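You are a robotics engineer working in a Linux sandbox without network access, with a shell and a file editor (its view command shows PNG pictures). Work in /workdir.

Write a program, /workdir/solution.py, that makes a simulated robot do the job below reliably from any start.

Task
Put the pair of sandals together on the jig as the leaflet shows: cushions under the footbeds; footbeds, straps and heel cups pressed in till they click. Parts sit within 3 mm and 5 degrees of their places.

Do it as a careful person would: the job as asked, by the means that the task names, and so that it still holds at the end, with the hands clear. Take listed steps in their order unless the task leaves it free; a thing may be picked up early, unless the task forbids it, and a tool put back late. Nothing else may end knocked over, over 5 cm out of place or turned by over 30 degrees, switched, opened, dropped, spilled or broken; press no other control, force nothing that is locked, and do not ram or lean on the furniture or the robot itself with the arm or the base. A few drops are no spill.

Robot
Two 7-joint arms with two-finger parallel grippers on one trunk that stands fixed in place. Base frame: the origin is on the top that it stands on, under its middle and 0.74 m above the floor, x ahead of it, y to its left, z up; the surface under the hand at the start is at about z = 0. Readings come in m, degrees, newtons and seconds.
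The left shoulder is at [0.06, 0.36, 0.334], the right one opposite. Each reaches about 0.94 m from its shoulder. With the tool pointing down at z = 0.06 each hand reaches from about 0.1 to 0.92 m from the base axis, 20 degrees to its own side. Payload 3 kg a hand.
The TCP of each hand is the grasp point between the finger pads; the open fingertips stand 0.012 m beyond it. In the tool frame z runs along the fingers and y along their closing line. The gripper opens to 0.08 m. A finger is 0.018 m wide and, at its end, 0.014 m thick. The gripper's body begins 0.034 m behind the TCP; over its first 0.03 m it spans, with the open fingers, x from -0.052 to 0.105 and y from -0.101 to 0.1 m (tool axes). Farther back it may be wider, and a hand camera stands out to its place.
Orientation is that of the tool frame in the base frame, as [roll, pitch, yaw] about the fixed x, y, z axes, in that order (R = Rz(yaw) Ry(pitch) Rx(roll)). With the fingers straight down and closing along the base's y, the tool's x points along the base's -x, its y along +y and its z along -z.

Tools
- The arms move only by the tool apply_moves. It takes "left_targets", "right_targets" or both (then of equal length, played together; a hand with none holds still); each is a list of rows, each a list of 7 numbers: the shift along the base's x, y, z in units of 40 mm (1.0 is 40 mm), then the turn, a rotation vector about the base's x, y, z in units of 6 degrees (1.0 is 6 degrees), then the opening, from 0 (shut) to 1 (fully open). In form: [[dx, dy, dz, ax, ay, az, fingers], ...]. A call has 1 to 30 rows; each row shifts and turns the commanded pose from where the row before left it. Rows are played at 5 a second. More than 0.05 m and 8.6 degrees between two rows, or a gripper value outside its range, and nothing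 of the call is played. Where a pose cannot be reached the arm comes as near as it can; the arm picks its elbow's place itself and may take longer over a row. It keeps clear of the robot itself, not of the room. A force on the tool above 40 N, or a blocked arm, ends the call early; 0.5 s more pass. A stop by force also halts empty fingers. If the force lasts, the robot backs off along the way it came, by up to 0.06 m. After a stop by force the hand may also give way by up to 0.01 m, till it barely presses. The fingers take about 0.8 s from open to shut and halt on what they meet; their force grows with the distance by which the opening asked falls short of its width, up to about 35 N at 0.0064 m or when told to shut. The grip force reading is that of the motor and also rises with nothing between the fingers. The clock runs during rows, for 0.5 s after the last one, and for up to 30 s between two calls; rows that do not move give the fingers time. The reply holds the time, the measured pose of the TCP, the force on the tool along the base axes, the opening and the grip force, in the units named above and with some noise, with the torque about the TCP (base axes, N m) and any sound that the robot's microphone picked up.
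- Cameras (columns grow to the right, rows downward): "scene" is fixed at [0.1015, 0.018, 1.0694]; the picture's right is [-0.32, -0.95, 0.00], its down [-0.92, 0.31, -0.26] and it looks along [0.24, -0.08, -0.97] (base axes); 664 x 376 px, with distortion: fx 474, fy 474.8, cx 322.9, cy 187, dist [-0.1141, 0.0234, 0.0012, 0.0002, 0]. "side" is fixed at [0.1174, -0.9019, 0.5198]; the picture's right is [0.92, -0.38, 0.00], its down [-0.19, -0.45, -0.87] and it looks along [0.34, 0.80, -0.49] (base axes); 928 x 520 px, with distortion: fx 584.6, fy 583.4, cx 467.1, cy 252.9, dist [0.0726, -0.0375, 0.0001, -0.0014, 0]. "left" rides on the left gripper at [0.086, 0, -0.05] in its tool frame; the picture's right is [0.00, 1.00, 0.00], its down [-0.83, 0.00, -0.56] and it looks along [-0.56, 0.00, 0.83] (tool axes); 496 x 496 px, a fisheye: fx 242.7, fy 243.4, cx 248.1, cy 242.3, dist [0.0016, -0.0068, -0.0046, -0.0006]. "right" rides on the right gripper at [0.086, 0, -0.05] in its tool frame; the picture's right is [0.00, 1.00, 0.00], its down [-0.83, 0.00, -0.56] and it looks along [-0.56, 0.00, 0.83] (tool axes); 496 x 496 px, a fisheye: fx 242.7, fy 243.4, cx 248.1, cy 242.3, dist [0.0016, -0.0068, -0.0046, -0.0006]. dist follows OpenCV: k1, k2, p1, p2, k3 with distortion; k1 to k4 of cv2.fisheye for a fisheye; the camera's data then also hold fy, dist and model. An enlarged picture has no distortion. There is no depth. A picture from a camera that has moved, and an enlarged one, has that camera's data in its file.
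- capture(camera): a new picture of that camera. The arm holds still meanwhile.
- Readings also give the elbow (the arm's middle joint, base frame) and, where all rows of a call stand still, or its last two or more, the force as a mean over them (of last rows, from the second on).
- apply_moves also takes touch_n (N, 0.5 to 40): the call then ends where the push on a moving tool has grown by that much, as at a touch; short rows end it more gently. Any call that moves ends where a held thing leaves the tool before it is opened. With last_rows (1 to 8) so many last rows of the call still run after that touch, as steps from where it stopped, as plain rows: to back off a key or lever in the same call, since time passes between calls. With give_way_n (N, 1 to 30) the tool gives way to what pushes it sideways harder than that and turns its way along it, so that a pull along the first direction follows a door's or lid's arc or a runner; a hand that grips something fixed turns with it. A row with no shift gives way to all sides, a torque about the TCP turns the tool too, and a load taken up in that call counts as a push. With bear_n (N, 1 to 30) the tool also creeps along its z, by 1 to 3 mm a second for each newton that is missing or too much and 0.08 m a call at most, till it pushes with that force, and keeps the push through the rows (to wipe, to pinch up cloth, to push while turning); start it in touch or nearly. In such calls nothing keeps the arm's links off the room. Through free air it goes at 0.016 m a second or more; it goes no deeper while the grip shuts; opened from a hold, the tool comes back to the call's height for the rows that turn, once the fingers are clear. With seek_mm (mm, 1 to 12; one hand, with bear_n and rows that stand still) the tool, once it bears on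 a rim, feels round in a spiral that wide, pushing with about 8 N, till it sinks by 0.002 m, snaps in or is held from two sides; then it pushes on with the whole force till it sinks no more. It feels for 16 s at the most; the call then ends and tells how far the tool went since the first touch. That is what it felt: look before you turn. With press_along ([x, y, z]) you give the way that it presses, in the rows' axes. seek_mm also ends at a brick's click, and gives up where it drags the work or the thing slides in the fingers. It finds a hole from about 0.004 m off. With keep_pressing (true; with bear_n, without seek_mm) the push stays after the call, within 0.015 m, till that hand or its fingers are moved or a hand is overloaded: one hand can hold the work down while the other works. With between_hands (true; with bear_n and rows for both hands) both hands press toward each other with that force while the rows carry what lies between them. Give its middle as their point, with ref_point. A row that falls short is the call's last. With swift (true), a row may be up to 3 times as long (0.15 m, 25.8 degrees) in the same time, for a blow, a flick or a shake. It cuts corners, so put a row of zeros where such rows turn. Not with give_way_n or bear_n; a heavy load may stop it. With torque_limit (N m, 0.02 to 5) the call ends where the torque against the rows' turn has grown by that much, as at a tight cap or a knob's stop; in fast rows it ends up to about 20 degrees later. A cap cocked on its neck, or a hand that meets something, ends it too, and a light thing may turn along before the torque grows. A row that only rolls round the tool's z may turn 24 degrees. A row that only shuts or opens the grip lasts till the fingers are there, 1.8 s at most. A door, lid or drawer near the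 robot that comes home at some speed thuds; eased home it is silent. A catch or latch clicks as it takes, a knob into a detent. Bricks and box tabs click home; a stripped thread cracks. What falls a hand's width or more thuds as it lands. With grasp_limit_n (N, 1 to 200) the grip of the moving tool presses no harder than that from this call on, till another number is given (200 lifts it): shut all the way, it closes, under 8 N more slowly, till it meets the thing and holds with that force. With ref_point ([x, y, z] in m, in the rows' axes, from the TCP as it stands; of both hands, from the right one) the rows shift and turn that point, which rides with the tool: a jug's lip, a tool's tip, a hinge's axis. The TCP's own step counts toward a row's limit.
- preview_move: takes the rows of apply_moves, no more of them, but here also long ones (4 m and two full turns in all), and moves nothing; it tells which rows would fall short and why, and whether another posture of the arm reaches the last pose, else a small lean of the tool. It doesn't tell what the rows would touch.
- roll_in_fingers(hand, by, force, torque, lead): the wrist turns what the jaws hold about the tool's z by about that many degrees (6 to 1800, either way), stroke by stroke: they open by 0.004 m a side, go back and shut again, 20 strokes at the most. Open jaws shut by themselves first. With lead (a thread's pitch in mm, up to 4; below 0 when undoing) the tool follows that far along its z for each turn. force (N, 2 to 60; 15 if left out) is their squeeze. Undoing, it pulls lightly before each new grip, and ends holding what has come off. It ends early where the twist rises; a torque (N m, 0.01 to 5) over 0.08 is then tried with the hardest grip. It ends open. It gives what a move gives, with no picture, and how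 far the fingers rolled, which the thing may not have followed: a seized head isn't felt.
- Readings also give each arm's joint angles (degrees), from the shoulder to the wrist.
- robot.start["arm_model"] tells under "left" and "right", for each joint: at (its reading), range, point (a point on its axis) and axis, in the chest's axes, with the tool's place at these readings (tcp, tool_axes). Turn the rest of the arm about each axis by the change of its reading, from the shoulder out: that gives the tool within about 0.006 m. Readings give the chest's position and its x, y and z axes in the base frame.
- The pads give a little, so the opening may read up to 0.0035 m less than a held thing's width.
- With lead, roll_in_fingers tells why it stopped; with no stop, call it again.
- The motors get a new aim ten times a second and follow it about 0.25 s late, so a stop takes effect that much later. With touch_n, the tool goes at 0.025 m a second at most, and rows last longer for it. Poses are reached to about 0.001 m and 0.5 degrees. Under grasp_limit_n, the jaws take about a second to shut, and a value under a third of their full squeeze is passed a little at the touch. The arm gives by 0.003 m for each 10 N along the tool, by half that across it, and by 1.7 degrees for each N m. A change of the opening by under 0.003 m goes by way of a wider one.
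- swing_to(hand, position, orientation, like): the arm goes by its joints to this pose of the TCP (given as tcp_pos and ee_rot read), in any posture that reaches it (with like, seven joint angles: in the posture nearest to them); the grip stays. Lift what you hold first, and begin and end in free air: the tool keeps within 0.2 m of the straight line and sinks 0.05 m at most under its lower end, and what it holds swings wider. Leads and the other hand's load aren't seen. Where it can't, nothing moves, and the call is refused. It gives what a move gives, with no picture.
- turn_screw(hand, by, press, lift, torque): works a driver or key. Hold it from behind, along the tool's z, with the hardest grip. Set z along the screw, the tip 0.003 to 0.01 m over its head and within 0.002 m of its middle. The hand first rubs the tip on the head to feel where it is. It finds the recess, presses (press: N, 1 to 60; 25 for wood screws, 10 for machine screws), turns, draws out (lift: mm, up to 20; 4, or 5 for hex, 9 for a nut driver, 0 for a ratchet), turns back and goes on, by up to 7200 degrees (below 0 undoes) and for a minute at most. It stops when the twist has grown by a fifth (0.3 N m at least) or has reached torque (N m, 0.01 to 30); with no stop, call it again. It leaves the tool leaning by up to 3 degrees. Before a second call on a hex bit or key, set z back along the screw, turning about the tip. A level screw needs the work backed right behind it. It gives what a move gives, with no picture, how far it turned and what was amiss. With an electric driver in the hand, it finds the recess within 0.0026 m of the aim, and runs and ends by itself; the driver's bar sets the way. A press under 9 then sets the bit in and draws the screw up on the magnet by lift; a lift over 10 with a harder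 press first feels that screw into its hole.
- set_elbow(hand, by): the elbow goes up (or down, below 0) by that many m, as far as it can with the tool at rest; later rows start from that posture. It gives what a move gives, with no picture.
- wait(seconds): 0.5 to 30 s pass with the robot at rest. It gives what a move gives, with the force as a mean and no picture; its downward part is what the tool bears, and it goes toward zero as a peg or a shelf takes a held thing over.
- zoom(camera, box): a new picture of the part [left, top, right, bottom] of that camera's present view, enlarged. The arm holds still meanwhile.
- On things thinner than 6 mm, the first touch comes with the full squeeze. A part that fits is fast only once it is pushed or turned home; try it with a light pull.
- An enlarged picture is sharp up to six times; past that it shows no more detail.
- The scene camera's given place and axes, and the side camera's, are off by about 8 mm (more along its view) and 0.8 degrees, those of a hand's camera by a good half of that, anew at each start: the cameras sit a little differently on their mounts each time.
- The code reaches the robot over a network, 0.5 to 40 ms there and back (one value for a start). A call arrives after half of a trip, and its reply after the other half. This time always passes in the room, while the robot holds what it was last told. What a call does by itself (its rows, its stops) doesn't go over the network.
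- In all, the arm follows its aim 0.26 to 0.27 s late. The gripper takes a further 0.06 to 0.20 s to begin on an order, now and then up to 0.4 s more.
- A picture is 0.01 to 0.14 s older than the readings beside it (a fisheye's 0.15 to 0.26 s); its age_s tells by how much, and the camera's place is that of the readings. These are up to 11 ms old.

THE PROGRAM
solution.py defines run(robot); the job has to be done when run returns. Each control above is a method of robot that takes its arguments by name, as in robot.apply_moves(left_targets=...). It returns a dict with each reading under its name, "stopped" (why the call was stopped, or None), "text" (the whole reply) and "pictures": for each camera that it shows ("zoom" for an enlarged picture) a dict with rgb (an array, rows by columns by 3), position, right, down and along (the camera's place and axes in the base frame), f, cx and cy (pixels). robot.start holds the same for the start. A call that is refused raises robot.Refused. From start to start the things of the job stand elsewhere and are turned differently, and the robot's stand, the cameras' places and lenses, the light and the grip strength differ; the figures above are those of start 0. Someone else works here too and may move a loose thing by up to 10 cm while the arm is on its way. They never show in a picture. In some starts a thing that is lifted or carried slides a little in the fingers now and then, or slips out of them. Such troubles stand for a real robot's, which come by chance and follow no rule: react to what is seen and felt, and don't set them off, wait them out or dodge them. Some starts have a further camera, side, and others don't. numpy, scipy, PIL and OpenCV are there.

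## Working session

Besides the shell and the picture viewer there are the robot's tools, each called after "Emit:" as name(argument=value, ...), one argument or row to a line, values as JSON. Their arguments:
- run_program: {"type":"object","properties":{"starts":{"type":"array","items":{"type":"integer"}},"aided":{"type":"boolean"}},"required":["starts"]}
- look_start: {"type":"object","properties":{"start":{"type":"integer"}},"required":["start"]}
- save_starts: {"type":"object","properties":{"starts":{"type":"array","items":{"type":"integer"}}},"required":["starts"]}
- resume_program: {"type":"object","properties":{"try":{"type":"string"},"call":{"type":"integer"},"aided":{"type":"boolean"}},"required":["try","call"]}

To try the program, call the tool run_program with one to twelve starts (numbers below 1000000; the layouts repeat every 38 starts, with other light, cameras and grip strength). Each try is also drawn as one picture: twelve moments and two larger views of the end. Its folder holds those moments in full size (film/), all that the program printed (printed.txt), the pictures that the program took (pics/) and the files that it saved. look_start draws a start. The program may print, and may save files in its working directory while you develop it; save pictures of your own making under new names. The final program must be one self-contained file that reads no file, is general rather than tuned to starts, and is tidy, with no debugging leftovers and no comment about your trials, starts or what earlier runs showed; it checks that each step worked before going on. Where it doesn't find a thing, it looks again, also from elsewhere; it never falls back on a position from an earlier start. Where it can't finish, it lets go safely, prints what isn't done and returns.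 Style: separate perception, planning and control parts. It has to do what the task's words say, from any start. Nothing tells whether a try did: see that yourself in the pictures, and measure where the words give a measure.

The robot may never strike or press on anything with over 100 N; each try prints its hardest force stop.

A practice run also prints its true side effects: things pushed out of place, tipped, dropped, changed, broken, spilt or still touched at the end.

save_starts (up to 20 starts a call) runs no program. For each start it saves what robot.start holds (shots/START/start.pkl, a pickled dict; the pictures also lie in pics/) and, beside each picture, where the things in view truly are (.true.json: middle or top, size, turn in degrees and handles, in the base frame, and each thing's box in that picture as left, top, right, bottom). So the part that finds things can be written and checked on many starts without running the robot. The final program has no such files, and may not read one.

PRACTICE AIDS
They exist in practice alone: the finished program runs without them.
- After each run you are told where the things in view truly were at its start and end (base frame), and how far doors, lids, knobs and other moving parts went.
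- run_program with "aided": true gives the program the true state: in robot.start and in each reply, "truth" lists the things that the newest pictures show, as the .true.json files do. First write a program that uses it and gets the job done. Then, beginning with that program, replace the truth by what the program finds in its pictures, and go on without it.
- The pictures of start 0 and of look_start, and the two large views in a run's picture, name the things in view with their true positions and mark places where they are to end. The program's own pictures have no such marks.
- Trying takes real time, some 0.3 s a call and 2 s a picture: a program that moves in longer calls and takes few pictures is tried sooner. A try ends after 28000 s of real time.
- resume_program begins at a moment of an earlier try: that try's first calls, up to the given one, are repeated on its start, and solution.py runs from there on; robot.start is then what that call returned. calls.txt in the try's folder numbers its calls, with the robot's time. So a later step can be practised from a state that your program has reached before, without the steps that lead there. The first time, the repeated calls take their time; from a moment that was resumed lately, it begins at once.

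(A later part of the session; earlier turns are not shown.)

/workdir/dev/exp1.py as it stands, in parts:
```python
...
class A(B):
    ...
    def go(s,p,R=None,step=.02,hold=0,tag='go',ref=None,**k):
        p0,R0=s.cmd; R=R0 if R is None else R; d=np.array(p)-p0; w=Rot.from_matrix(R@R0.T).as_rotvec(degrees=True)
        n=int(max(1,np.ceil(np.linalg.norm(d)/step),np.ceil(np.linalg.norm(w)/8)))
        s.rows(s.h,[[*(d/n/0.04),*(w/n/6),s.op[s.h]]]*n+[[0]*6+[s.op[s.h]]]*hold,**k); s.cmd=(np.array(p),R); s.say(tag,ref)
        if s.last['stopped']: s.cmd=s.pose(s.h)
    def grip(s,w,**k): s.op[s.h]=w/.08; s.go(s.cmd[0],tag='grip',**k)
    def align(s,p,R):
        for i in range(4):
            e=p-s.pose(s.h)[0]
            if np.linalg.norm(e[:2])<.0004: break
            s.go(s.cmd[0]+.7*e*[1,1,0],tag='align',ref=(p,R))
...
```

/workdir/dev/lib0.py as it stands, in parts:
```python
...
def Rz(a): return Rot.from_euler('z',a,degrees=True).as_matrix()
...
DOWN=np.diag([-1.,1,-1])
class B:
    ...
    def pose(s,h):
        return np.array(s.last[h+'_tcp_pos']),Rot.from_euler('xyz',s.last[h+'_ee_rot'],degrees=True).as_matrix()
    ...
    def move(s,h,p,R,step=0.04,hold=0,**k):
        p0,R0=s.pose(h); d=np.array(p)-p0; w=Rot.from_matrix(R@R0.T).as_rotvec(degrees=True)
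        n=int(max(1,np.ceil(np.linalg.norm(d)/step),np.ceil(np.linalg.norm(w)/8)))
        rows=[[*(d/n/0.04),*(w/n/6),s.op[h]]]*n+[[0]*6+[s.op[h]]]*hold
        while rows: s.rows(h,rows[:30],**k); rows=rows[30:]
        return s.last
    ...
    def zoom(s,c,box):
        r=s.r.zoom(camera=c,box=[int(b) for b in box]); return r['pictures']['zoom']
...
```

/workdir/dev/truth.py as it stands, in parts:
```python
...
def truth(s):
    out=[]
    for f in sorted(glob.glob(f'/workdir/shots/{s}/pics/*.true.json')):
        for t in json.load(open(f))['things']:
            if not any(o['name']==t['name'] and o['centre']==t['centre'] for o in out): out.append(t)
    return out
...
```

```bash
cd /workdir; cat dev/geo.py; cat dev/ba.py; cat dev/truth.py; cat dev/mont.py; cat solution.py; ls runs/009_start0 shots/0 shots/0/pics
```

```text
import pickle,cv2,sys,numpy as np; sys.path.insert(0,'/workdir/dev')
from mont import mont
from scipy.spatial.transform import Rotation as Rot
from scipy.optimize import least_squares
from scipy.ndimage import map_coordinates
np.set_printoptions(precision=3,suppress=True,linewidth=200)
def cam(pic,cal):
    R=np.c_[pic['right'],pic['down'],pic['along']]; u,_,v=np.linalg.svd(R); R=u@v
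    return pic['position']+R@cal[:3], R@Rot.from_rotvec(cal[3:6]).as_matrix()
def proj(pic,cal,P):
    p,R=cam(pic,cal); q=(P-p)@R; k=1+(cal[6] if len(cal)>6 else 0); o=cal[7:9] if len(cal)>7 else np.zeros(2)
    return np.stack([pic['f']*k*q[...,0]/q[...,2]+pic['cx']+o[0],pic['f']*k*q[...,1]/q[...,2]+pic['cy']+o[1]],-1)
def ortho(pic,cal,o,ax,ay,nx,ny):
    X,Y=np.meshgrid(np.arange(nx),np.arange(ny)); P=np.array(o)+X[...,None]*np.array(ax)+Y[...,None]*np.array(ay)
    uv=proj(pic,cal,P).astype(np.float32); return cv2.remap(pic['rgb'],uv[...,0],uv[...,1],cv2.INTER_CUBIC)
def grid(im,x0,y0,sx,sy,step):
    im=np.ascontiguousarray(im[...,::-1]);o=im.copy();h,w=im.shape[:2]
    for v in range(-1000,1001,step):
        x=int(round((v-x0)/sx));y=int(round((v-y0)/sy))
        if 0<=x<w: cv2.line(o,(x,0),(x,h),(0,0,255))
        if 0<=y<h: cv2.line(o,(0,y),(w,y),(0,0,255))
    im=cv2.addWeighted(im,.7,o,.3,0)
    for v in range(-1000,1001,step):
        x=int(round((v-x0)/sx));y=int(round((v-y0)/sy))
        cv2.putText(im,str(v),(x,12),0,.4,(0,255,255));cv2.putText(im,str(v),(0,y),0,.4,(0,255,255))
    return im
import sys; sys.path.insert(0,'dev')
from geo import *
L=[l for l in pickle.load(open('runs/005_start0/log.pkl','rb')) if l['tag']=='sole']
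S0=np.array([[-90.7,0,4.4,15.4]]+[[x,s*y,l,4.4] for x,y,l in[(-69.2,24.5,11.4),(-40.3,25.5,17.4),(-.3,26.5,17.4),(41.7,34,17.4)] for s in(1,-1)])*1e-3
C0=np.array([[-58.2,0,14.7],[39.8,0,18.7]])*1e-3
def pts(S,C):
    P=[];N=[]
    for x,y,a,b in S:
        for t in np.linspace(-.3,.3,5):
            P+=[[x+a/2,y+t*b],[x-a/2,y+t*b],[x+t*a,y+b/2],[x+t*a,y-b/2]];N+=[[1,0],[-1,0],[0,1],[0,-1]]
    for x,y,r in C:
        for a in np.arange(31)*2*np.pi/31: P.append([x+r*np.cos(a),y+r*np.sin(a)]);N.append([np.cos(a),np.sin(a)])
    return np.c_[P,np.zeros(len(P))],np.c_[N,np.zeros(len(P))]
def world(P,pose): return P@Rot.from_euler('z',pose[3]).as_matrix().T+pose[:3]
pose=np.array([.325,-.269,.02,0]);cal=np.zeros(9)
# coarse: blobs
obs=[]
for l in L:
    g=l['pic']['rgb'].astype(float).mean(2);P,N=pts(S0,C0);best=None
    for dz in(0,.005,.01):
      for dx in np.arange(-.014,.0141,.001):
        for dy in np.arange(-.014,.0141,.001):
            W=world(P,pose+[dx,dy,dz,0]);a=proj(l['pic'],cal,W+N*.001);b=proj(l['pic'],cal,W-N*.001)
            ok=(a>2).all(1)&(a<493).all(1)&(b>2).all(1)&(b<493).all(1)
            s=(g[a[ok,1].astype(int),a[ok,0].astype(int)]-g[b[ok,1].astype(int),b[ok,0].astype(int)]).sum()
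            if best is None or s>best[0]:best=(s,ok,(a+b)/2)
    obs.append(best)
r=least_squares(lambda x:np.concatenate([(proj(l['pic'],x[:6],world(P,x[6:]))-o[2])[o[1]].ravel() for l,o in zip(L,obs)]),np.r_[cal[:6],pose],x_scale=.001,loss='soft_l1',f_scale=3)
cal[:6]=r.x[:6];pose=r.x[6:];print(r.x*1000,np.std(r.fun))
S,C=S0.copy(),C0.copy()
for it,(rng,intr) in enumerate([(7,0),(4,0),(3,0),(3,1),(3,0)]):
    P,N=pts(S,C);obs=[]
    for l in L:
        g=(l['pic']['rgb'].astype(float).mean(2)/255)
        uv=proj(l['pic'],cal,world(P,pose));T=np.c_[-N[:,1],N[:,0],N[:,2]]
        t=proj(l['pic'],cal,world(P+T*1e-4,pose))-uv;n=np.c_[t[:,1],-t[:,0]];n/=np.linalg.norm(n,axis=1)[:,None]
        n*=np.sign(((proj(l['pic'],cal,world(P+N*1e-4,pose))-uv)*n).sum(1))[:,None]
        s=np.arange(-rng,rng+.01,.1);q=uv[:,None]+s[None,:,None]*n[:,None]
        f=lambda q:map_coordinates(g,[q[...,1],q[...,0]],order=3)
        d=f(q+n[:,None])-f(q-n[:,None]);k=d.argmax(1);ok=(uv>10).all(1)&(uv<486).all(1)&(d.max(1)>.03)&(k>0)&(k<len(s)-1)
        obs.append((ok,uv+s[k][:,None]*n,n))
    def res(x,split=False):
        c=x[:9].copy(); c[6:]*=intr
        S_=x[13:49].reshape(9,4);P,_=pts(S_,x[49:].reshape(2,3));W=world(P,x[9:13])
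        o=[((proj(l['pic'],c,W)-m)*n).sum(1)[ok] for l,(ok,m,n) in zip(L,obs)]
        if split:return o
        return np.concatenate(o+[[1e6*S_[:,1].mean(),1e6*S_[5:7,0].mean(),1e7*(S_[:,1]*S_[:,0]).mean()],x[6:9]*1e-3])
    r=least_squares(res,np.r_[cal,pose,S.ravel(),C.ravel()],x_scale=np.r_[[.001]*7,1,1,[.001]*46],loss='soft_l1',f_scale=.5)
    cal=r.x[:9].copy();cal[6:]*=intr;pose=r.x[9:13];S=r.x[13:49].reshape(9,4);C=r.x[49:].reshape(2,3)
    print('cal',cal[:3]*1e3,np.degrees(cal[3:6]),cal[6:],'pose',pose*1e3,'rms',np.array([np.std(o) for o in res(r.x,True)]))
print(S*1e3,C*1e3)
pickle.dump((cal,pose),open('dev/cal0.pkl','wb'))
for l in L:
    p,R=cam(l['pic'],np.zeros(6));print(l['R'].T@(p-l['tcp'])*1e3,Rot.from_matrix(l['R'].T@R).as_euler('xyz',degrees=True),l['pic']['f'])
p,R=cam(l['pic'],cal);print('true',l['R'].T@(p-l['tcp'])*1e3,Rot.from_matrix(l['R'].T@R).as_euler('xyz',degrees=True))
import json,glob,pickle,numpy as np
def truth(s):
    out=[]
    for f in sorted(glob.glob(f'/workdir/shots/{s}/pics/*.true.json')):
        for t in json.load(open(f))['things']:
            if not any(o['name']==t['name'] and o['centre']==t['centre'] for o in out): out.append(t)
    return out
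if __name__=='__main__':
    names={}
    for s in range(38):
        T=truth(s)
        st=pickle.load(open(f'/workdir/shots/{s}/start.pkl','rb'))
        j=[t for t in T if t['name']=='sandal jig']
        print(s,len(T),j[0]['centre'] if j else None,j[0]['yaw'] if j else None,list(st['pictures']),st['pictures']['scene']['position'],st['pictures']['scene']['f'],st['pictures']['left']['f'],st['left_tcp_pos'],st['right_tcp_pos'],st['chest position'],st['arm_model']['left']['point'][0])
        for t in T: names.setdefault(t['name'],[]).append(t)
    for n,L in names.items():
        c=np.array([t['centre'] for t in L]);print(n,len(L),c.min(0),c.max(0),set(tuple(t['size']) for t in L),set(t['tilt'] for t in L),set(k for t in L for k in t))
        if 'sole' in n or 'footbed' in n or 'ankle' in n: print([t['yaw'] for t in L])
import cv2,numpy as np,sys
def mont(ims,cols):
    h=max(i.shape[0] for i in ims);w=max(i.shape[1] for i in ims)
    rows=(len(ims)+cols-1)//cols
    M=np.zeros((rows*h,cols*w,3),np.uint8)
    for k,i in enumerate(ims):
        M[k//cols*h:k//cols*h+i.shape[0],k%cols*w:k%cols*w+i.shape[1]]=i
    return M
if __name__=='__main__':
    cv2.imwrite(sys.argv[1],mont([cv2.imread(f) for f in sys.argv[3:]],int(sys.argv[2])))
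import numpy as np, cv2, time, os, pickle
from scipy.spatial.transform import Rotation as Rot
def Rz(a): return Rot.from_euler('z',a,degrees=True).as_matrix()
def Ry(a): return Rot.from_euler('y',a,degrees=True).as_matrix()
def Rx(a): return Rot.from_euler('x',a,degrees=True).as_matrix()
DOWN=np.diag([-1.,1,-1])
class B:
    def __init__(s,robot):
        s.r=robot; s.last=robot.start; s.op={'left':1,'right':1}; s.log=[]
    def pose(s,h):
        return np.array(s.last[h+'_tcp_pos']),Rot.from_euler('xyz',s.last[h+'_ee_rot'],degrees=True).as_matrix()
    def show(s,h,tag=''):
        l=s.last; print(tag,l['time'],l[h+'_tcp_pos'],l[h+'_ee_rot'],l[h+'_wrist_force'],l[h+'_wrist_torque'],l[h+'_opening'],l[h+'_grasp_force'],l['stopped'])
    def rows(s,h,rows,**k):
        s.last=s.r.apply_moves(**{h+'_targets':[list(map(float,r)) for r in rows]},**k); return s.last
    def move(s,h,p,R,step=0.04,hold=0,**k):
        p0,R0=s.pose(h); d=np.array(p)-p0; w=Rot.from_matrix(R@R0.T).as_rotvec(degrees=True)
        n=int(max(1,np.ceil(np.linalg.norm(d)/step),np.ceil(np.linalg.norm(w)/8)))
        rows=[[*(d/n/0.04),*(w/n/6),s.op[h]]]*n+[[0]*6+[s.op[h]]]*hold
        while rows: s.rows(h,rows[:30],**k); rows=rows[30:]
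        return s.last
    def cap(s,c):
        r=s.r.capture(camera=c); return r['pictures'][c]
    def zoom(s,c,box):
        r=s.r.zoom(camera=c,box=[int(b) for b in box]); return r['pictures']['zoom']
CAMP=np.array([0.086,0,-0.051]); CAMR=np.array([[0,1,0],[-0.8262,0,-0.5634],[-0.5634,0,0.8262]]).T
def fish(P,pos,Rc,c):
    q=(np.atleast_2d(P)-pos)@Rc; r=np.hypot(q[:,0],q[:,1]); th=np.arctan2(r,q[:,2]); k=c['dist']
    d=th*(1+k[0]*th**2+k[1]*th**4+k[2]*th**6+k[3]*th**8)/np.maximum(r,1e-9)
    return np.c_[c['f']*q[:,0]*d+c['cx'],c['fy']*q[:,1]*d+c['cy']]
def shot(b,h,centre,rad,tag):
    p,R=b.pose(h); pos=p+R@CAMP; Rc=R@CAMR
    uv=fish(np.array(centre),pos,Rc,b.r.start['pictures'][h])[0]; s=243*rad/np.linalg.norm(pos-centre)
    pic=b.zoom(h,np.clip([uv[0]-s,uv[1]-s,uv[0]+s,uv[1]+s],0,496))
    b.log.append(dict(tag=tag,hand=h,pic=pic,tcp=p,R=R,op=b.last[h+'_opening']))
def look(b,h,target,az,tilt,dist):
    R=Rz(az)@DOWN@Ry(tilt); pos=np.array(target)-dist*(R@CAMR[:,2]); p=pos-R@CAMP
    p0,R0=b.pose(h)
    b.move(h,[p0[0],p0[1],max(p0[2],0.17)],R0)
    try: b.last=b.r.swing_to(hand=h,position=[p[0],p[1],max(p[2],0.17)],orientation=list(Rot.from_matrix(R).as_euler('xyz',degrees=True)))
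    except b.r.Refused as e: print('refused',e); return False
    b.move(h,p,R,hold=4); b.show(h,f'look {target} {az} {tilt} {p.round(4)}'); print(b.last[h+'_joint angles']); return True
def rot(axis, a):
    a=np.asarray(a,float); c,s=np.cos(a),np.sin(a); R=np.zeros(a.shape+(3,3)); i,j=(axis+1)%3,(axis+2)%3
    R[...,axis,axis]=1;R[...,i,i]=c;R[...,j,j]=c;R[...,j,i]=s;R[...,i,j]=-s; return R
def wrap(a): return (a+np.pi)%(2*np.pi)-np.pi
class Chain:
    D3,A,D5,A7,D7=.316,.0825,.384,.088,.207
    def __init__(s,start,h):
        m=start['arm_model'][h]; s.S=np.add(m['point'][0],start['chest position']); k=m['axis'][0][2]
        s.sign=np.array([k,1,k,1,k,1,k]); s.lim=np.sort(np.radians(m['range'])*s.sign[:,None],1)
    def fk(s,q):
        q=np.atleast_2d(q); R=np.eye(3); p=np.tile(s.S,(len(q),1)); out=[]
        for i,(ax,t) in enumerate([(2,(0,0,0)),(1,(0,0,0)),(2,(0,0,s.D3)),(1,(s.A,0,0)),(2,(-s.A,0,s.D5)),(1,(0,0,0)),(2,(-s.A7,0,s.D7))]):
            p=p+R@np.array(t,float); R=R@rot(ax,q[:,i]); out.append((p,R))
        return out
    def ik(s,p,R):
        q7=np.arange(*s.lim[6],np.radians(1.5)); R6=R@rot(2,-q7); W=p-s.D7*R[:,2]+s.A7*R6[:,:,0]
        v=np.einsum('nji,nj->ni',R6,s.S-W); L1,L2=np.hypot(s.A,s.D3),np.hypot(s.A,s.D5); out=[]
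        with np.errstate(invalid='ignore'):
            q4=np.arctan(s.A/s.D3)+np.arctan(s.A/s.D5)+np.arccos(((v**2).sum(1)-L1**2-L2**2)/(2*L1*L2))
            v4=-(np.array([-s.A,0,s.D5])+rot(1,-q4)@np.array([s.A,0,s.D3]))
            for b in(1,-1):
                q6=wrap(b*np.arccos(v4[:,2]/np.hypot(v[:,0],v[:,2]))-np.arctan2(v[:,0],v[:,2]))
                w=np.einsum('nij,nj->ni',rot(1,q6),v); q5=wrap(np.arctan2(0,v4[:,0])-np.arctan2(w[:,1],w[:,0]))
                M=R6@rot(1,-q6)@rot(2,-q5)@rot(1,-q4)
                for c in(1,-1):
                    out.append(np.c_[np.arctan2(c*M[:,1,2],c*M[:,0,2]),c*np.arccos(M[:,2,2].clip(-1,1)),np.arctan2(c*M[:,2,1],-c*M[:,2,0]),q4,q5,q6,q7])
            Q=np.concatenate(out); return Q[((Q>s.lim[:,0])&(Q<s.lim[:,1])).all(1)]
    def margin(s,Q): return np.degrees(np.minimum(Q-s.lim[:,0],s.lim[:,1]-Q))
    def best(s,p,R,q0):
        Q=s.ik(np.array(p,float),R)
        if not len(Q): return None
        c=(3/(s.margin(Q)+1)).sum(1)-5*s.fk(Q)[3][0][:,2]+0.1*np.abs(Q-q0).sum(1)+0.1*np.abs(Q[:,[2,4]]).sum(1); return Q[c.argmin()]
np.set_printoptions(precision=2,suppress=True,linewidth=200)
class A(B):
    def __init__(s,robot,h):
        B.__init__(s,robot); s.h=h; s.c=Chain(pickle.load(open('/workdir/shots/0/start.pkl','rb')),h); s.cmd=s.pose(h)
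    def say(s,tag,ref=None):
        l=s.last;h=s.h;p,R=s.pose(h);ref=ref or s.cmd
        extra=[x for x in l['text'].split('\n') if not x.startswith(('left','right_','right joints','chest','time'))]
        print(f"{l['time']:6.1f} {tag:10s} e",(p-ref[0])*1e3,Rot.from_matrix(R@ref[1].T).as_rotvec(degrees=True),'F',l.get(h+'_mean force',l[h+'_wrist_force']),l[h+'_wrist_torque'],l[h+'_opening'],l[h+'_grasp_force'],l['stopped'],extra)
    def swing(s,p,R,low=None):
        q0=np.radians(s.last[s.h+'_joint angles'])*s.c.sign
        q=s.c.best(p if low is None else low,R,q0); Q=s.c.ik(np.array(p),R); q=Q[(np.abs(Q-q).sum(1)+(3/(s.c.margin(Q)+1)).sum(1)).argmin()]
        o=list(Rot.from_matrix(R).as_euler('xyz',degrees=True))
        try: s.last=s.r.swing_to(hand=s.h,position=list(map(float,p)),orientation=o,like=list(np.degrees(q)*s.c.sign))
        except s.r.Refused:
            P=s.c.fk(np.linspace(q0,q,20))[-1][0]; print('REFUSED; line zmin',P[:,2].min(),P[0],P[10],P[-1])
            s.last=s.r.swing_to(hand=s.h,position=list(map(float,p)),orientation=o)
        s.cmd=(np.array(p),R); s.say('swing'); print('   ',np.degrees(q),s.last[s.h+'_joint angles'])
    def go(s,p,R=None,step=.02,hold=0,tag='go',ref=None,**k):
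        p0,R0=s.cmd; R=R0 if R is None else R; d=np.array(p)-p0; w=Rot.from_matrix(R@R0.T).as_rotvec(degrees=True)
        n=int(max(1,np.ceil(np.linalg.norm(d)/step),np.ceil(np.linalg.norm(w)/8)))
        s.rows(s.h,[[*(d/n/0.04),*(w/n/6),s.op[s.h]]]*n+[[0]*6+[s.op[s.h]]]*hold,**k); s.cmd=(np.array(p),R); s.say(tag,ref)
        if s.last['stopped']: s.cmd=s.pose(s.h)
    def grip(s,w,**k): s.op[s.h]=w/.08; s.go(s.cmd[0],tag='grip',**k)
    def align(s,p,R):
        for i in range(4):
            e=p-s.pose(s.h)[0]
            if np.linalg.norm(e[:2])<.0004: break
            s.go(s.cmd[0]+.7*e*[1,1,0],tag='align',ref=(p,R))
def job(a,name,g,gy,t,ty,w,hover,press):
    print('==',name);Z=np.array([0,0,1.]);g=np.array(g);t=np.array(t);Rg=Rz(gy)@DOWN;Rt=Rz(ty)@DOWN
    a.swing(g+.1*Z,Rg,g);a.op[a.h]=min(1,(w+.014)/.08);a.go(g,hold=1);a.align(g,Rg);a.grip(0);a.zoom(a.h,[140,190,356,406])
    a.go(g+.11*Z);a.zoom(a.h,[140,190,356,406]);a.swing(t+.08*Z,Rt,t);a.go(t+hover*Z,hold=2);a.align(t+hover*Z,Rt);a.zoom(a.h,[140,190,356,406])
    a.go(a.cmd[0]-(hover+.003)*Z,step=.002,touch_n=4,tag='touch',ref=(t,Rt));a.zoom(a.h,[140,190,356,406])
    for i in range(press):
        a.go(a.cmd[0]-.0015*Z,hold=2,tag='press',ref=(t,Rt))
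        if abs(a.last[a.h+'_wrist_force'][2])>25:break
    a.zoom(a.h,[140,190,356,406])
    a.go([*a.cmd[0][:2],a.pose(a.h)[0][2]],tag='relax',ref=(t,Rt))
    a.grip(min(.08,w+.01));a.go(t+.09*Z);a.zoom(a.h,[140,140,356,356])
def run(robot):
    a=A(robot,'right'); a.move('left',[0.4,0.5,0.35],DOWN)
    P=np.array([.45,-.25,.15]); a.go(P,DOWN,hold=3)
    a.say=lambda *x:None
    def seq(tag,pts,**k):
        out=[]
        for d in pts:
            a.go(P+np.array(d)*1e-3,**k); out.append((a.pose(a.h)[0]-P)*1e3)
        print(tag); o=np.array(out)-(0 if 'abs' in tag else np.array(pts))
        for i in range(3): print('  ',' '.join(f'{v:5.1f}' for v in o[:,i]))
    seq('abs x ramp .15',[[x,0,0] for x in np.r_[np.arange(20),np.arange(20,0,-1)]*.15])
    seq('zig 10',[[0,0,10*(i%2)] for i in range(12)])
    seq('zig 10 slow',[[0,0,10*(i%2)] for i in range(12)],step=.001)
    seq('zig 10 touch',[[0,0,10*(i%2)] for i in range(12)],touch_n=5)
    seq('zig 3 x',[[3*(i%2),0,0] for i in range(12)])
    seq('down 1.5',[[0,0,-1.5*i] for i in range(16)])
    seq('up 4',[[0,0,-24+4*i] for i in range(12)],hold=2)
runs/009_start0:
calls.txt
film
film.png
pics
printed.txt
solution.py

shots/0:
pics
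start.pkl

shots/0/pics:
000_left.json
000_left.png
000_left.true.json
000_right.json
000_right.png
000_right.true.json
000_scene.json
000_scene.png
000_scene.true.json
000_side.json
000_side.png
000_side.true.json
```

View /workdir/start0/pics/000_side.png

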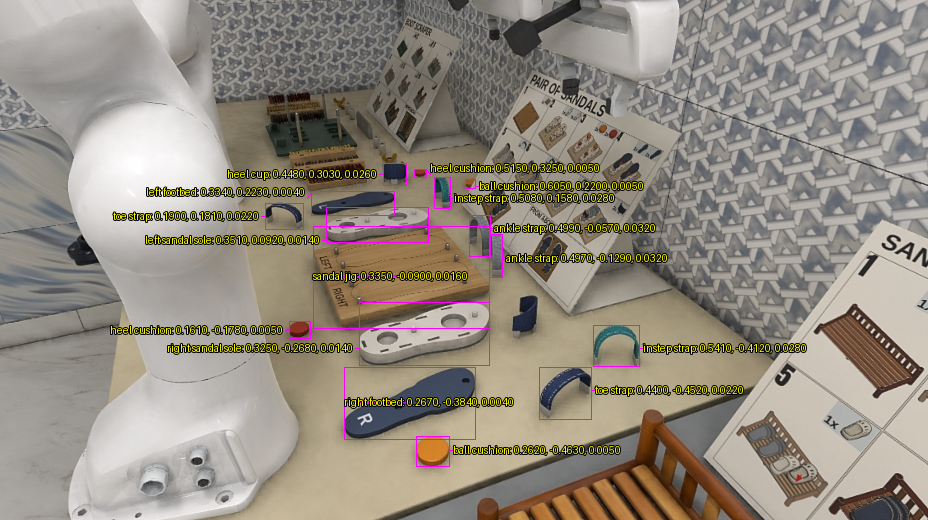

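```bash
cd /workdir; tail -30 runs/008_start0/solution.py | sed -n '/def run/,$p'; cat runs/008_start0/printed.txt | cut -c1-220 | tail -50; python3 -c "
import pickle
s=pickle.load(open('shots/0/start.pkl','rb'));print(s['arm_model']['right']);print(s['arm_model']['left']['range']);print(s.keys());print(s['text'])"
```

```text
def run(robot):
    a=A(robot,'right'); a.move('left',[0.4,0.5,0.35],DOWN)
    X,Y=.343,-.146
    job(a,'sole',[.3251-.023,-.268-.0013,.016],0,[X-.023,Y-.0013,.037],0,.06,.014,1)
    job(a,'ball',[.262,-.463,.0165],0,[X+.04,Y,.0165+.032],0,.036,.012,0)
    job(a,'bed',[.2462-.004,-.3867-.0015,.0135],6.08,[X-.024,Y-.0011,.0545],0,.041,.011,7)
    job(a,'toe',[.44,-.452,.030],-76,[X+.042,Y,.030+.029],180,.071,.015,7)
    job(a,'instep',[.541,-.412,.031],65,[X,Y,.031+.029],180,.056,.015,7)
    c=np.array([.454,-.2913,0])+Rz(140.7)@[-.006,0,.033]
    job(a,'cup',c,140.7-180,[X-.069,Y,.033+.029],180,.052,.015,7)
  18.6 align      e [-0.1  0.1 -0.9] [-0.1  0.1  0.3] F [-1.0, -0.2, -0.2] [0.02, -0.01, -0.03] 0.0612 34.3 None []
  20.2 touch      e [0.1 1.1 8.6] [ 0.  -0.2  0.4] F [-1.4, -0.1, 0.9] [0.03, -0.16, 0.02] 0.0612 34.7 stopped in row 5 (right hand): the force on the tool changed by as much as was asked; the commanded pose now lies on 
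  21.4 press      e [0.1 0.9 7.1] [ 0.1 -0.2  0.3] F [-1.76, -0.51, 1.37] [0.0, -0.04, 0.04] 0.0612 34.8 None []
  22.1 relax      e [0.2 1.  6.9] [ 0.  -0.1  0.3] F [-1.38, 0.03, 0.64] [0.1, -0.28, 0.05] 0.0612 34.7 None []
  23.3 grip       e [ 0.  -0.2 -0.3] [-0.   0.1 -0.6] F [-0.21, 0.15, -0.07] [-0.02, -0.03, 0.0] 0.0701 0.1 None []
  24.8 go         e [ 0.5 -0.6 -0.1] [-0.   0.1 -0.5] F [0.0, 0.4, -0.3] [-0.01, -0.05, 0.0] 0.0701 0.0 None []
== ball
  28.7 swing      e [ 0.  -0.7  0.6] [ 0.3  0.1 -0.2] F [-1.1, -0.2, 0.6] [0.04, 0.0, -0.02] 0.0701 0.1 None []
    [-108.28   18.74   94.5   160.65  136.5   -27.74 -153.5 ] [-108.6, 22.3, 95.4, 161.4, 131.6, -30.0, -148.2]
  30.9 go         e [ 0.5 -1.   0.9] [ 0.   0.1 -0.2] F [0.3, -0.7, -0.1] [0.03, -0.02, 0.01] 0.0504 0.1 None []
  31.7 align      e [0.5 0.1 0.7] [ 0.   0.2 -0.2] F [0.1, 0.2, -0.1] [0.02, -0.01, 0.01] 0.0504 0.1 None []
  32.5 align      e [-0.8 -0.6  0.7] [ 0.   0.2 -0.2] F [0.0, 0.4, 0.6] [0.01, 0.02, -0.01] 0.0504 0.1 None []
  33.2 align      e [-0.4  0.3  0.9] [ 0.   0.2 -0.2] F [-1.0, -1.0, 0.0] [0.01, -0.03, -0.02] 0.0504 0.1 None []
  34.0 align      e [0.6 0.  0.7] [ 0.   0.2 -0.2] F [0.1, -0.1, 0.4] [-0.02, -0.01, -0.03] 0.0504 0.1 None []
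  34.9 grip       e [ 0.46 -0.84  0.6 ] [ 0.   0.2 -0.2] F [0.03, 0.03, 0.13] [0.02, 0.01, 0.01] 0.0344 35.2 None []
  37.1 go         e [-0.7 -0.4 -0.3] [-0.2  0.  -0.1] F [0.2, 0.2, -0.2] [-0.03, -0.02, 0.01] 0.0344 34.6 None []
REFUSED; line zmin 0.12020090846348858 [ 0.26 -0.46  0.13] [ 0.45 -0.34  0.13] [ 0.38 -0.15  0.13]
Traceback (most recent call last):
  File "solution.py", line 87, in swing
    try: s.last=s.r.swing_to(hand=s.h,position=list(map(float,p)),orientation=o,like=list(np.degrees(q)*s.c.sign))
                ~~~~~~~~~~~~^^^^^^^^^^^^^^^^^^^^^^^^^^^^^^^^^^^^^^^^^^^^^^^^^^^^^^^^^^^^^^^^^^^^^^^^^^^^^^^^^^^^^^
Refused: it found no way there; nothing moved

During handling of the above exception, another exception occurred:

Traceback (most recent call last):
  File "solution.py", line 118, in run
    job(a,'ball',[.262,-.463,.0165],0,[X+.04,Y,.0165+.032],0,.036,.012,0)
    ~~~^^^^^^^^^^^^^^^^^^^^^^^^^^^^^^^^^^^^^^^^^^^^^^^^^^^^^^^^^^^^^^^^^^
  File "solution.py", line 106, in job
    a.go(g+.11*Z);a.zoom(a.h,[140,190,356,406]);a.swing(t+.08*Z,Rt,t);a.go(t+hover*Z,hold=2);a.align(t+hover*Z,Rt);a.zoom(a.h,[140,190,356,406])
                                                ~~~~~~~^^^^^^^^^^^^^^
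  File "solution.py", line 90, in swing
    s.last=s.r.swing_to(hand=s.h,position=list(map(float,p)),orientation=o)
           ~~~~~~~~~~~~^^^^^^^^^^^^^^^^^^^^^^^^^^^^^^^^^^^^^^^^^^^^^^^^^^^^
Refused: it found no way there; nothing moved
{'at': [2.29, -17.48, 0.16, 135.19, 0.05, 62.29, 2.4], 'range': [[-164.0, 164.0], [-99.0, 99.0], [-164.0, 164.0], [6.0, 174.0], [-164.0, 164.0], [-33.0, 179.0], [-209.0, 119.0]], 'point': [[0.06, -0.36, 0.0], [0.06, -0.36, 0.0], [-0.0349, -0.3638, 0.3014], [0.0438, -0.3604, 0.3262], [0.4217, -0.3444, 0.2207], [0.4217, -0.3444, 0.2207], [0.5097, -0.3406, 0.1137]], 'axis': [[0.0, 0.0, 1.0], [-0.04, 0.9992, 0.0], [-0.3002, -0.012, 0.9538], [-0.0427, 0.9991, -0.0008], [0.8845, 0.0374, -0.465], [-0.0423, 0.9991, 0.0], [0.0, 0.0, -1.0]], 'slides': [False, False, False, False, False, False, False], 'tcp': [0.5097, -0.3407, 0.0137], 'tool_axes': [[-1.0, -0.0004, 0.0], [-0.0004, 1.0, 0.0], [0.0, 0.0, -1.0]]}
[[-164.0, 164.0], [-99.0, 99.0], [-164.0, 164.0], [6.0, 174.0], [-164.0, 164.0], [-33.0, 179.0], [-209.0, 119.0]]
dict_keys(['stopped', 'text', 'time', 'left_tcp_pos', 'left_ee_rot', 'left_wrist_force', 'left_wrist_torque', 'left_opening', 'left_grasp_force', 'left_joint angles', 'left_elbow', 'right_tcp_pos', 'right_ee_rot', 'right_wrist_force', 'right_wrist_torque', 'right_opening', 'right_grasp_force', 'right_joint angles', 'right_elbow', 'chest position', 'chest axes', 'pictures', 'arm_model'])
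time: 0.0
left_tcp_pos: [0.62, 0.1078, 0.3314]
left_ee_rot: [-180.0, 0.0, -180.0]
left_wrist_force: [0.5, -0.8, 0.0]
left_wrist_torque: [-0.01, 0.0, 0.01]
left_opening: 0.0799
left_grasp_force: 0.1
left_joint angles: [20.4, 11.5, 4.2, 103.8, -0.9, 64.8, 24.9]
left_elbow: [0.1931, 0.3058, 0.6258]
right_tcp_pos: [0.5098, -0.3406, 0.3476]
right_ee_rot: [180.0, 0.0, -180.0]
right_wrist_force: [0.5, 1.1, -0.4]
right_wrist_torque: [0.01, 0.0, 0.0]
right_opening: 0.0801
right_grasp_force: 0.0
right_joint angles: [2.3, -17.5, 0.2, 135.2, 0.1, 62.3, 2.4]
right_elbow: [0.0448, -0.3601, 0.6581]
chest position: [-0.0001, 0.0001, 0.3342]
chest axes: [[1.0, 0.0004, 0.0], [-0.0004, 1.0, 0.0], [0.0, 0.0, 1.0]]
```

```bash
cd /workdir; python3 -c "
import sys; sys.path.insert(0,'dev')
from truth import truth
for t in truth(0): print(t['name'],t['centre'],t['yaw'],t['size'])
"
cat > dev/exp2.py <<'EOF'
def job2(a,name,g,gy,t,ty,w,hover,press,off=(0,0)):
    print('==',name);Z=np.array([0,0,1.]);g=np.array(g);t=np.array(t);Rg=Rz(gy)@DOWN;Rt=Rz(ty)@DOWN
    say=a.say; a.say=lambda *x:None
    a.op[a.h]=min(1,(w+.014)/.08);a.go([*g[:2],.14],Rg,step=.04);a.go(g,hold=1);a.align(g,Rg);a.say=say;a.grip(0);a.zoom(a.h,[140,190,356,406]);a.say=lambda *x:None
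    a.go([*g[:2],.15]);a.go([*t[:2],.15],Rt,step=.04);a.go(t+hover*Z,hold=2);a.align(t+hover*Z,Rt);a.say=say;a.say('hover',(t,Rt));a.zoom(a.h,[140,190,356,406])
    if press<0: return
    a.go(a.cmd[0]-(hover+.003)*Z,step=.002,touch_n=4,tag='touch',ref=(t,Rt));a.zoom(a.h,[140,190,356,406])
    for i in range(press):
        a.go(a.cmd[0]-.0015*Z,hold=2,tag='press',ref=(t,Rt))
        if abs(a.last[a.h+'_wrist_force'][2])>25:break
    a.zoom(a.h,[140,190,356,406])
    a.go([*a.cmd[0][:2],a.pose(a.h)[0][2]],tag='relax',ref=(t,Rt))
    a.grip(min(.08,w+.01));a.go([*t[:2],.15]);a.zoom(a.h,[140,140,356,356])
EOF
cat dev/lib0.py dev/kin0.py dev/exp1.py dev/exp2.py > solution.py; cat >> solution.py <<'EOF'
def run(robot):
    a=A(robot,'left'); a.move('right',[0.4,-0.5,0.35],DOWN)
    a.go([.4,.1,.25],DOWN)
    X,Y=.343,-.034
    job2(a,'sole',[.351-.023,.092+.0013,.016],0,[X-.023,Y+.0013,.037],0,.06,.014,1)
    job2(a,'heel',[.515,.325,.0165],0,[X-.058,Y,.0165+.032],0,.028,.012,2)
    job2(a,'ball',[.605,.22,.0165],0,[X+.04,Y,.0165+.032],0,.036,.012,2)
EOF
```

```text
sandal jig [0.335, -0.09, 0.016] -90.0 [0.22, 0.236, 0.032]
left sandal sole [0.351, 0.092, 0.014] -1.0 [0.194, 0.08, 0.028]
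heel cushion [0.515, 0.325, 0.005] -83.0 [0.028, 0.028, 0.009]
ball cushion [0.605, 0.22, 0.005] -118.0 [0.036, 0.036, 0.009]
right sandal sole [0.325, -0.268, 0.014] 0.0 [0.194, 0.08, 0.028]
heel cushion [0.161, -0.178, 0.005] 100.0 [0.028, 0.028, 0.009]
ball cushion [0.262, -0.463, 0.005] 172.0 [0.036, 0.036, 0.009]
left footbed [0.334, 0.223, 0.004] 5.0 [0.174, 0.062, 0.008]
toe strap [0.19, 0.181, 0.022] -132.0 [0.016, 0.071, 0.044]
instep strap [0.508, 0.158, 0.028] 178.0 [0.016, 0.056, 0.055]
ankle strap [0.499, -0.057, 0.032] 4.0 [0.016, 0.054, 0.064]
heel cup [0.448, 0.303, 0.026] 69.0 [0.029, 0.052, 0.051]
right footbed [0.267, -0.384, 0.004] 6.0 [0.174, 0.062, 0.008]
toe strap [0.44, -0.452, 0.022] 104.0 [0.016, 0.071, 0.044]
instep strap [0.541, -0.412, 0.028] -115.0 [0.016, 0.056, 0.055]
ankle strap [0.497, -0.129, 0.032] -19.0 [0.016, 0.054, 0.064]
```

Emit:
run_program(
  starts=[0],
  aided=true,
)

```text
start 0: the program ran to its end; ended at 72 s after 66 calls; force stops 0; side effects: none; picture: runs/010_start0/film.png
truly, at the start (base frame, m): sandal jig middle [0.335, -0.09, 0.016], turned -90.0 degrees; left sandal sole middle [0.351, 0.092, 0.014], turned -1.0 degrees; heel cushion middle [0.515, 0.325, 0.005], turned -83.0 degrees; ball cushion middle [0.605, 0.22, 0.005], turned -118.0 degrees; right sandal sole middle [0.325, -0.268, 0.014], turned 0.0 degrees; heel cushion middle [0.161, -0.178, 0.005], turned 100.0 degrees; ball cushion middle [0.262, -0.463, 0.005], turned 172.0 degrees; left footbed middle [0.334, 0.223, 0.004], turned 5.0 degrees; toe strap middle [0.19, 0.181, 0.022], turned -132.0 degrees; instep strap middle [0.508, 0.158, 0.028], turned 178.0 degrees; ankle strap middle [0.499, -0.057, 0.032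], turned 4.0 degrees; heel cup middle [0.448, 0.303, 0.026], turned 69.0 degrees; right footbed middle [0.267, -0.384, 0.004], turned 6.0 degrees; toe strap middle [0.44, -0.452, 0.022], turned 104.0 degrees; instep strap middle [0.541, -0.412, 0.028], turned -115.0 degrees; ankle strap middle [0.497, -0.129, 0.032], turned -19.0 degrees
truly, at the end (base frame, m): sandal jig middle [0.335, -0.09, 0.016], turned -90.0 degrees; left sandal sole middle [0.344, -0.034, 0.035], turned 0.0 degrees; heel cushion middle [0.286, -0.034, 0.036], turned -81.0 degrees; ball cushion middle [0.384, -0.034, 0.036], turned -123.0 degrees; right sandal sole middle [0.325, -0.268, 0.014], turned 0.0 degrees; heel cushion middle [0.161, -0.178, 0.005], turned 100.0 degrees; ball cushion middle [0.262, -0.463, 0.005], turned 172.0 degrees; left footbed middle [0.334, 0.223, 0.004], turned 5.0 degrees; toe strap middle [0.19, 0.181, 0.022], turned -132.0 degrees; instep strap middle [0.508, 0.158, 0.028], turned 178.0 degrees; ankle strap middle [0.499, -0.057, 0.032], turned 4.0 degrees; heel cup middle [0.448, 0.303, 0.026], turned 69.0 degrees; right footbed middle [0.267, -0.384, 0.004], turned 6.0 degrees; toe strap middle [0.44, -0.452, 0.022], turned 104.0 degrees; instep strap middle [0.541, -0.412, 0.028], turned -115.0 degrees; ankle strap middle [0.497, -0.129, 0.032], turned -19.0 degrees
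[0.02, -0.04, -0.04] 0.0707 0.0 None []
== heel
  33.3 grip       e [-0.8   1.14  1.  ] [-0.1  0.1  0. ] F [0.01, -0.12, 0.02] [0.0, 0.01, 0.01] 0.0265 35.1 None []
  41.5 hover      e [-0.   0.3 12.7] [-0.1  0.1  0. ] F [-0.1, 0.3, 0.2] [-0.01, -0.02, 0.03] 0.0265 34.9 None []
  43.3 touch      e [-0.4  0.4  4.7] [-0.1  0.1  0. ] F [0.7, 0.2, 0.6] [0.02, -0.02, -0.01] 0.0265 35.4 stopped in row 6 (left hand): the force on the tool changed by as much as was asked; the commanded pose now lies on the row's line, as far along as the tool got ["stopped in row 6 (left hand): the force on the tool changed by as much as was asked; the commanded pose now lies on the row's line, as far along as the tool got"]
  44.5 press      e [-0.7  0.5  4.6] [0. 0. 0.] F [1.93, -0.67, 2.43] [0.05, -0.02, -0.07] 0.0265 34.8 None []
  45.6 press      e [-0.7  0.5  4.6] [0. 0. 0.] F [0.08, 1.2, 6.03] [0.08, -0.02, -0.05] 0.0265 35.5 None []
  46.4 relax      e [-0.8  0.5  4.7] [0.  0.1 0. ] F [-0.3, -0.1, 1.1] [0.0, -0.02, 0.01] 0.0265 34.9 None []
  47.4 grip       e [-0.4  0.1  0.1] [ 0.1  0.  -0. ] F [0.05, -0.37, 0.28] [0.03, 0.0, -0.01] 0.0385 0.0 None []
  48.9 go         e [-1.9 -0.1  0.6] [0. 0. 0.] F [-0.5, -1.1, -0.2] [-0.01, 0.01, -0.02] 0.0385 0.1 None []
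== ball
  56.5 grip       e [0.   0.61 0.6 ] [ 0.2 -0.  -0. ] F [-0.01, 0.42, 0.14] [-0.01, -0.01, -0.02] 0.0338 34.7 None []
  64.3 hover      e [ 0.2  0.  12.7] [ 0.2 -0.  -0. ] F [0.7, -0.2, -0.2] [-0.02, 0.01, 0.01] 0.0341 35.0 None []
  66.0 touch      e [0.5 0.  4.9] [ 0.2 -0.  -0. ] F [-0.4, -0.1, 0.6] [-0.04, 0.01, -0.02] 0.0341 35.5 stopped in row 6 (left hand): the force on the tool changed by as much as was asked; the commanded pose now lies on the row's line, as far along as the tool got ["stopped in row 6 (left hand): the force on the tool changed by as much as was asked; the commanded pose now lies on the row's line, as far along as the tool got"]
  67.2 press      e [ 1.  -0.3  4.9] [ 0.1 -0.  -0.1] F [-2.25, 0.93, 2.96] [-0.06, 0.02, -0.04] 0.0341 34.8 None []
  68.4 press      e [ 1.  -0.3  4.8] [ 0.  -0.  -0.1] F [-1.92, 2.07, 5.49] [-0.1, 0.05, -0.05] 0.0341 34.9 None []
  69.2 relax      e [ 1.  -0.3  4.9] [ 0.2 -0.  -0. ] F [-0.6, 0.9, 0.0] [-0.01, -0.01, -0.01] 0.0341 35.2 None []
  70.1 grip       e [ 0.5 -0.3  0.1] [0. 0. 0.] F [-0.28, 0.33, 0.58] [-0.01, -0.03, 0.03] 0.0461 0.1 None []
  71.7 go         e [ 0.3 -0.8 -0.6] [-0.1 -0.1 -0. ] F [0.6, 0.3, 0.0] [0.02, 0.0, 0.01] 0.0461 0.0 None []
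```

```bash
cd /workdir; head -12 runs/010_start0/printed.txt | cut -c1-200; tail -3 runs/010_start0/calls.txt | cut -c1-200
python3 - <<'EOF'
import re
s=open('dev/exp1.py').read()
s=s.replace("l['stopped'],extra)","(l['stopped'] or '')[:70],[e for e in extra if not e.startswith('stopped')])")
open('dev/exp1.py','w').write(s)
EOF
cat dev/lib0.py dev/kin0.py dev/exp1.py dev/exp2.py > solution.py; cat >> solution.py <<'EOF'
def run(robot):
    a=A(robot,'left')
    X,Y=.3435,-.034
    c=np.array([.334,.223,0])+Rz(5)@[-.025,.0011+.0005,.0135]
    job2(a,'bed',c,5,[X-.024,Y+.0011,.0545],0,.041,.011,8)
    job2(a,'instep',[.508,.158,.031],-2,[X,Y,.031+.029],0,.056,.015,8)
EOF
```

```text
   4.5 go         e [-0.3  0.4  0.4] [ 0.  -0.1  0.1] F [-1.0, 0.0, 0.1] [-0.01, 0.01, -0.02] 0.0799 0.1 None []
== sole
  12.0 grip       e [ 0.76 -0.61  0.4 ] [ 0.  -0.1  0.1] F [0.05, -0.15, 0.14] [-0.02, -0.11, 0.0] 0.0616 34.6 None []
  20.3 hover      e [ 0.4  0.3 13.3] [ 0.  -0.1  0.1] F [-0.4, 0.1, -0.2] [0.0, -0.02, -0.04] 0.0616 35.0 None []
  21.7 touch      e [ 0.1 -0.7 10.1] [ 0.  -0.1  0.1] F [-0.5, 0.8, -0.7] [0.02, 0.01, 0.01] 0.0616 34.6 stopped in row 4 (left hand): the force on the tool changed by as much as was asked; the comman
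  22.9 press      e [ 0.1 -0.6  9.4] [-0.1 -0.3  0.1] F [-0.93, 0.34, 1.13] [-0.03, -0.14, 0.07] 0.0614 34.3 None []
  23.6 relax      e [ 0.1 -0.6  9.5] [-0.1 -0.2  0.1] F [-1.0, 0.3, 1.3] [-0.05, -0.05, 0.01] 0.0614 34.6 None []
  24.8 grip       e [0.  0.1 0.1] [-0.1 -0.1 -0. ] F [-0.26, -0.07, -0.1] [0.01, 0.0, 0.01] 0.0707 0.0 None []
  26.5 go         e [-0.8  0.3  1. ] [-0.1  0.2 -0.1] F [0.6, 0.7, 0.1] [0.02, -0.04, -0.04] 0.0707 0.0 None []
== heel
  33.3 grip       e [-0.8   1.14  1.  ] [-0.1  0.1  0. ] F [0.01, -0.12, 0.02] [0.0, 0.01, 0.01] 0.0265 35.1 None []
  41.5 hover      e [-0.   0.3 12.7] [-0.1  0.1  0. ] F [-0.1, 0.3, 0.2] [-0.01, -0.02, 0.03] 0.0265 34.9 None []
64 70.1 s apply_moves
65 71.7 s apply_moves
66 71.7 s zoom
```

Emit:
resume_program(
  try="010_start0",
  call=66,
  aided=true,
)

```text
start 0: the program ran to its end; ended at 132 s after 57 calls; force stops 0; side effects: none; picture: runs/011_start0/film.png
truly, at the start (base frame, m): sandal jig middle [0.335, -0.09, 0.016], turned -90.0 degrees; left sandal sole middle [0.351, 0.092, 0.014], turned -1.0 degrees; heel cushion middle [0.515, 0.325, 0.005], turned -83.0 degrees; ball cushion middle [0.605, 0.22, 0.005], turned -118.0 degrees; right sandal sole middle [0.325, -0.268, 0.014], turned 0.0 degrees; heel cushion middle [0.161, -0.178, 0.005], turned 100.0 degrees; ball cushion middle [0.262, -0.463, 0.005], turned 172.0 degrees; left footbed middle [0.334, 0.223, 0.004], turned 5.0 degrees; toe strap middle [0.19, 0.181, 0.022], turned -132.0 degrees; instep strap middle [0.508, 0.158, 0.028], turned 178.0 degrees; ankle strap middle [0.499, -0.057, 0.032], turned 4.0 degrees; heel cup middle [0.448, 0.303, 0.026], turned 69.0 degrees; right footbed middle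 [0.267, -0.384, 0.004], turned 6.0 degrees; toe strap middle [0.44, -0.452, 0.022], turned 104.0 degrees; instep strap middle [0.541, -0.412, 0.028], turned -115.0 degrees; ankle strap middle [0.497, -0.129, 0.032], turned -19.0 degrees
truly, at the end (base frame, m): sandal jig middle [0.335, -0.09, 0.016], turned -90.0 degrees; left sandal sole middle [0.343, -0.035, 0.035], turned 0.0 degrees; heel cushion middle [0.285, -0.035, 0.036], turned -81.0 degrees; ball cushion middle [0.383, -0.035, 0.036], turned -123.0 degrees; right sandal sole middle [0.325, -0.268, 0.014], turned 0.0 degrees; heel cushion middle [0.161, -0.178, 0.005], turned 100.0 degrees; ball cushion middle [0.262, -0.463, 0.005], turned 172.0 degrees; left footbed middle [0.343, -0.035, 0.045], turned -1.0 degrees; toe strap middle [0.19, 0.181, 0.022], turned -132.0 degrees; instep strap middle [0.343, -0.035, 0.059], turned 179.0 degrees; ankle strap middle [0.499, -0.057, 0.032], turned 4.0 degrees; heel cup middle [0.448, 0.303, 0.026], turned 69.0 degrees; right footbed middle [0.267, -0.384, 0.004], turned 6.0 degrees; toe strap middle [0.44, -0.452, 0.022], turned 104.0 degrees; instep strap middle [0.541, -0.412, 0.028], turned -115.0 degrees; ankle strap middle [0.497, -0.129, 0.032], turned -19.0 degrees
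1] F [-1.47, 1.39, 5.85] [0.03, -0.09, -0.04] 0.0415 34.2  []
  95.8 press      e [-0.9  0.5  0.8] [ 0.  -0.2  0.1] F [-3.3, 2.26, 11.65] [0.02, -0.06, 0.01] 0.0415 33.9  []
  96.9 press      e [-0.8  0.5  0.8] [ 0.  -0.2  0.1] F [-4.15, 0.63, 14.72] [0.09, -0.06, -0.02] 0.0415 34.3  []
  98.1 press      e [-0.7  0.4  0.8] [ 0.  -0.2  0.1] F [-5.52, 1.65, 20.27] [0.1, -0.04, 0.04] 0.0415 34.4  []
  99.2 press      e [-0.6  0.4  0.8] [ 0.  -0.2  0.1] F [-6.34, 4.22, 23.74] [0.12, -0.06, -0.02] 0.0415 34.6  []
 100.4 press      e [-0.6  0.3  0.7] [ 0.  -0.2  0.1] F [-3.71, 3.56, 25.9] [0.11, 0.0, -0.04] 0.0415 34.5  []
 101.2 relax      e [-0.5  0.1  0.9] [ 0.  -0.1  0.1] F [0.5, 0.3, 0.9] [0.04, -0.03, 0.01] 0.0415 34.2  []
 102.1 grip       e [ 0.6 -0.4  0.2] [0. 0. 0.] F [-0.23, 0.09, 0.21] [0.01, -0.03, -0.02] 0.0515 0.0  []
 103.7 go         e [1.2 0.6 0.2] [ 0.  -0.1  0. ] F [-0.4, 0.6, -0.3] [0.02, -0.01, -0.02] 0.0515 0.1  []
== instep
 109.8 grip       e [0.77 0.45 1.3 ] [-0.2   0.11 -0.1 ] F [0.02, 0.3, 0.23] [-0.01, 0.03, 0.03] 0.0548 34.8  []
 118.3 hover      e [-0.4 -0.6 15. ] [ 0.3 -0.1 -0.4] F [0.1, -0.1, -0.6] [0.01, -0.02, -0.02] 0.0548 35.1  []
 120.6 touch      e [-0.3 -0.3  1.8] [ 0.2 -0.1 -0.4] F [0.2, 0.5, 0.0] [0.03, 0.03, 0.0] 0.0548 35.1 stopped in row 8 (left hand): the force on the tool changed by as much ['heard: snap']
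 121.8 press      e [-0.3 -0.3  1.6] [ 0.1 -0.  -0.4] F [-0.31, 0.68, 2.21] [-0.11, 0.04, -0.01] 0.0548 34.7  []
 122.9 press      e [-0.3 -0.3  1.5] [-0.1  0.  -0.4] F [-1.01, 1.85, 5.92] [-0.17, 0.04, -0.02] 0.0548 35.5  []
 124.1 press      e [-0.2 -0.2  1.4] [-0.2  0.  -0.4] F [-1.74, 2.37, 8.57] [-0.22, 0.08, -0.06] 0.0548 35.2  []
 125.2 press      e [-0.2 -0.3  1.4] [-0.2  0.  -0.4] F [-2.5, 2.86, 11.7] [-0.17, 0.08, -0.06] 0.0548 35.1  []
 126.4 press      e [-0.2 -0.3  1.4] [-0.2  0.  -0.4] F [-3.81, 4.02, 17.6] [-0.16, 0.08, -0.05] 0.0548 35.1  []
 127.5 press      e [-0.1 -0.4  1.4] [-0.2  0.  -0.4] F [-5.61, 5.42, 23.8] [-0.15, 0.12, -0.03] 0.0548 35.1  []
 128.7 press      e [-0.1 -0.4  1.4] [-0.2  0.  -0.4] F [-5.8, 6.02, 26.59] [-0.09, 0.15, 0.0] 0.0548 34.8  []
 129.4 relax      e [-1.  -0.7  3.1] [ 0.1 -0.1 -0.4] F [-0.4, -0.4, -0.8] [-0.04, 0.01, 0.02] 0.0548 34.7  ['heard: pop']
 130.4 grip       e [-0.6 -0.3  1.5] [-0.2  0.   0.1] F [-0.01, -0.16, 0.06] [-0.02, -0.04, -0.03] 0.0658 0.1  []
 132.0 go         e [-0.3  1.7  1.6] [-0.2  0.   0.1] F [-0.3, 0.4, 0.1] [0.0, 0.02, 0.03] 0.0658 0.1  []
```

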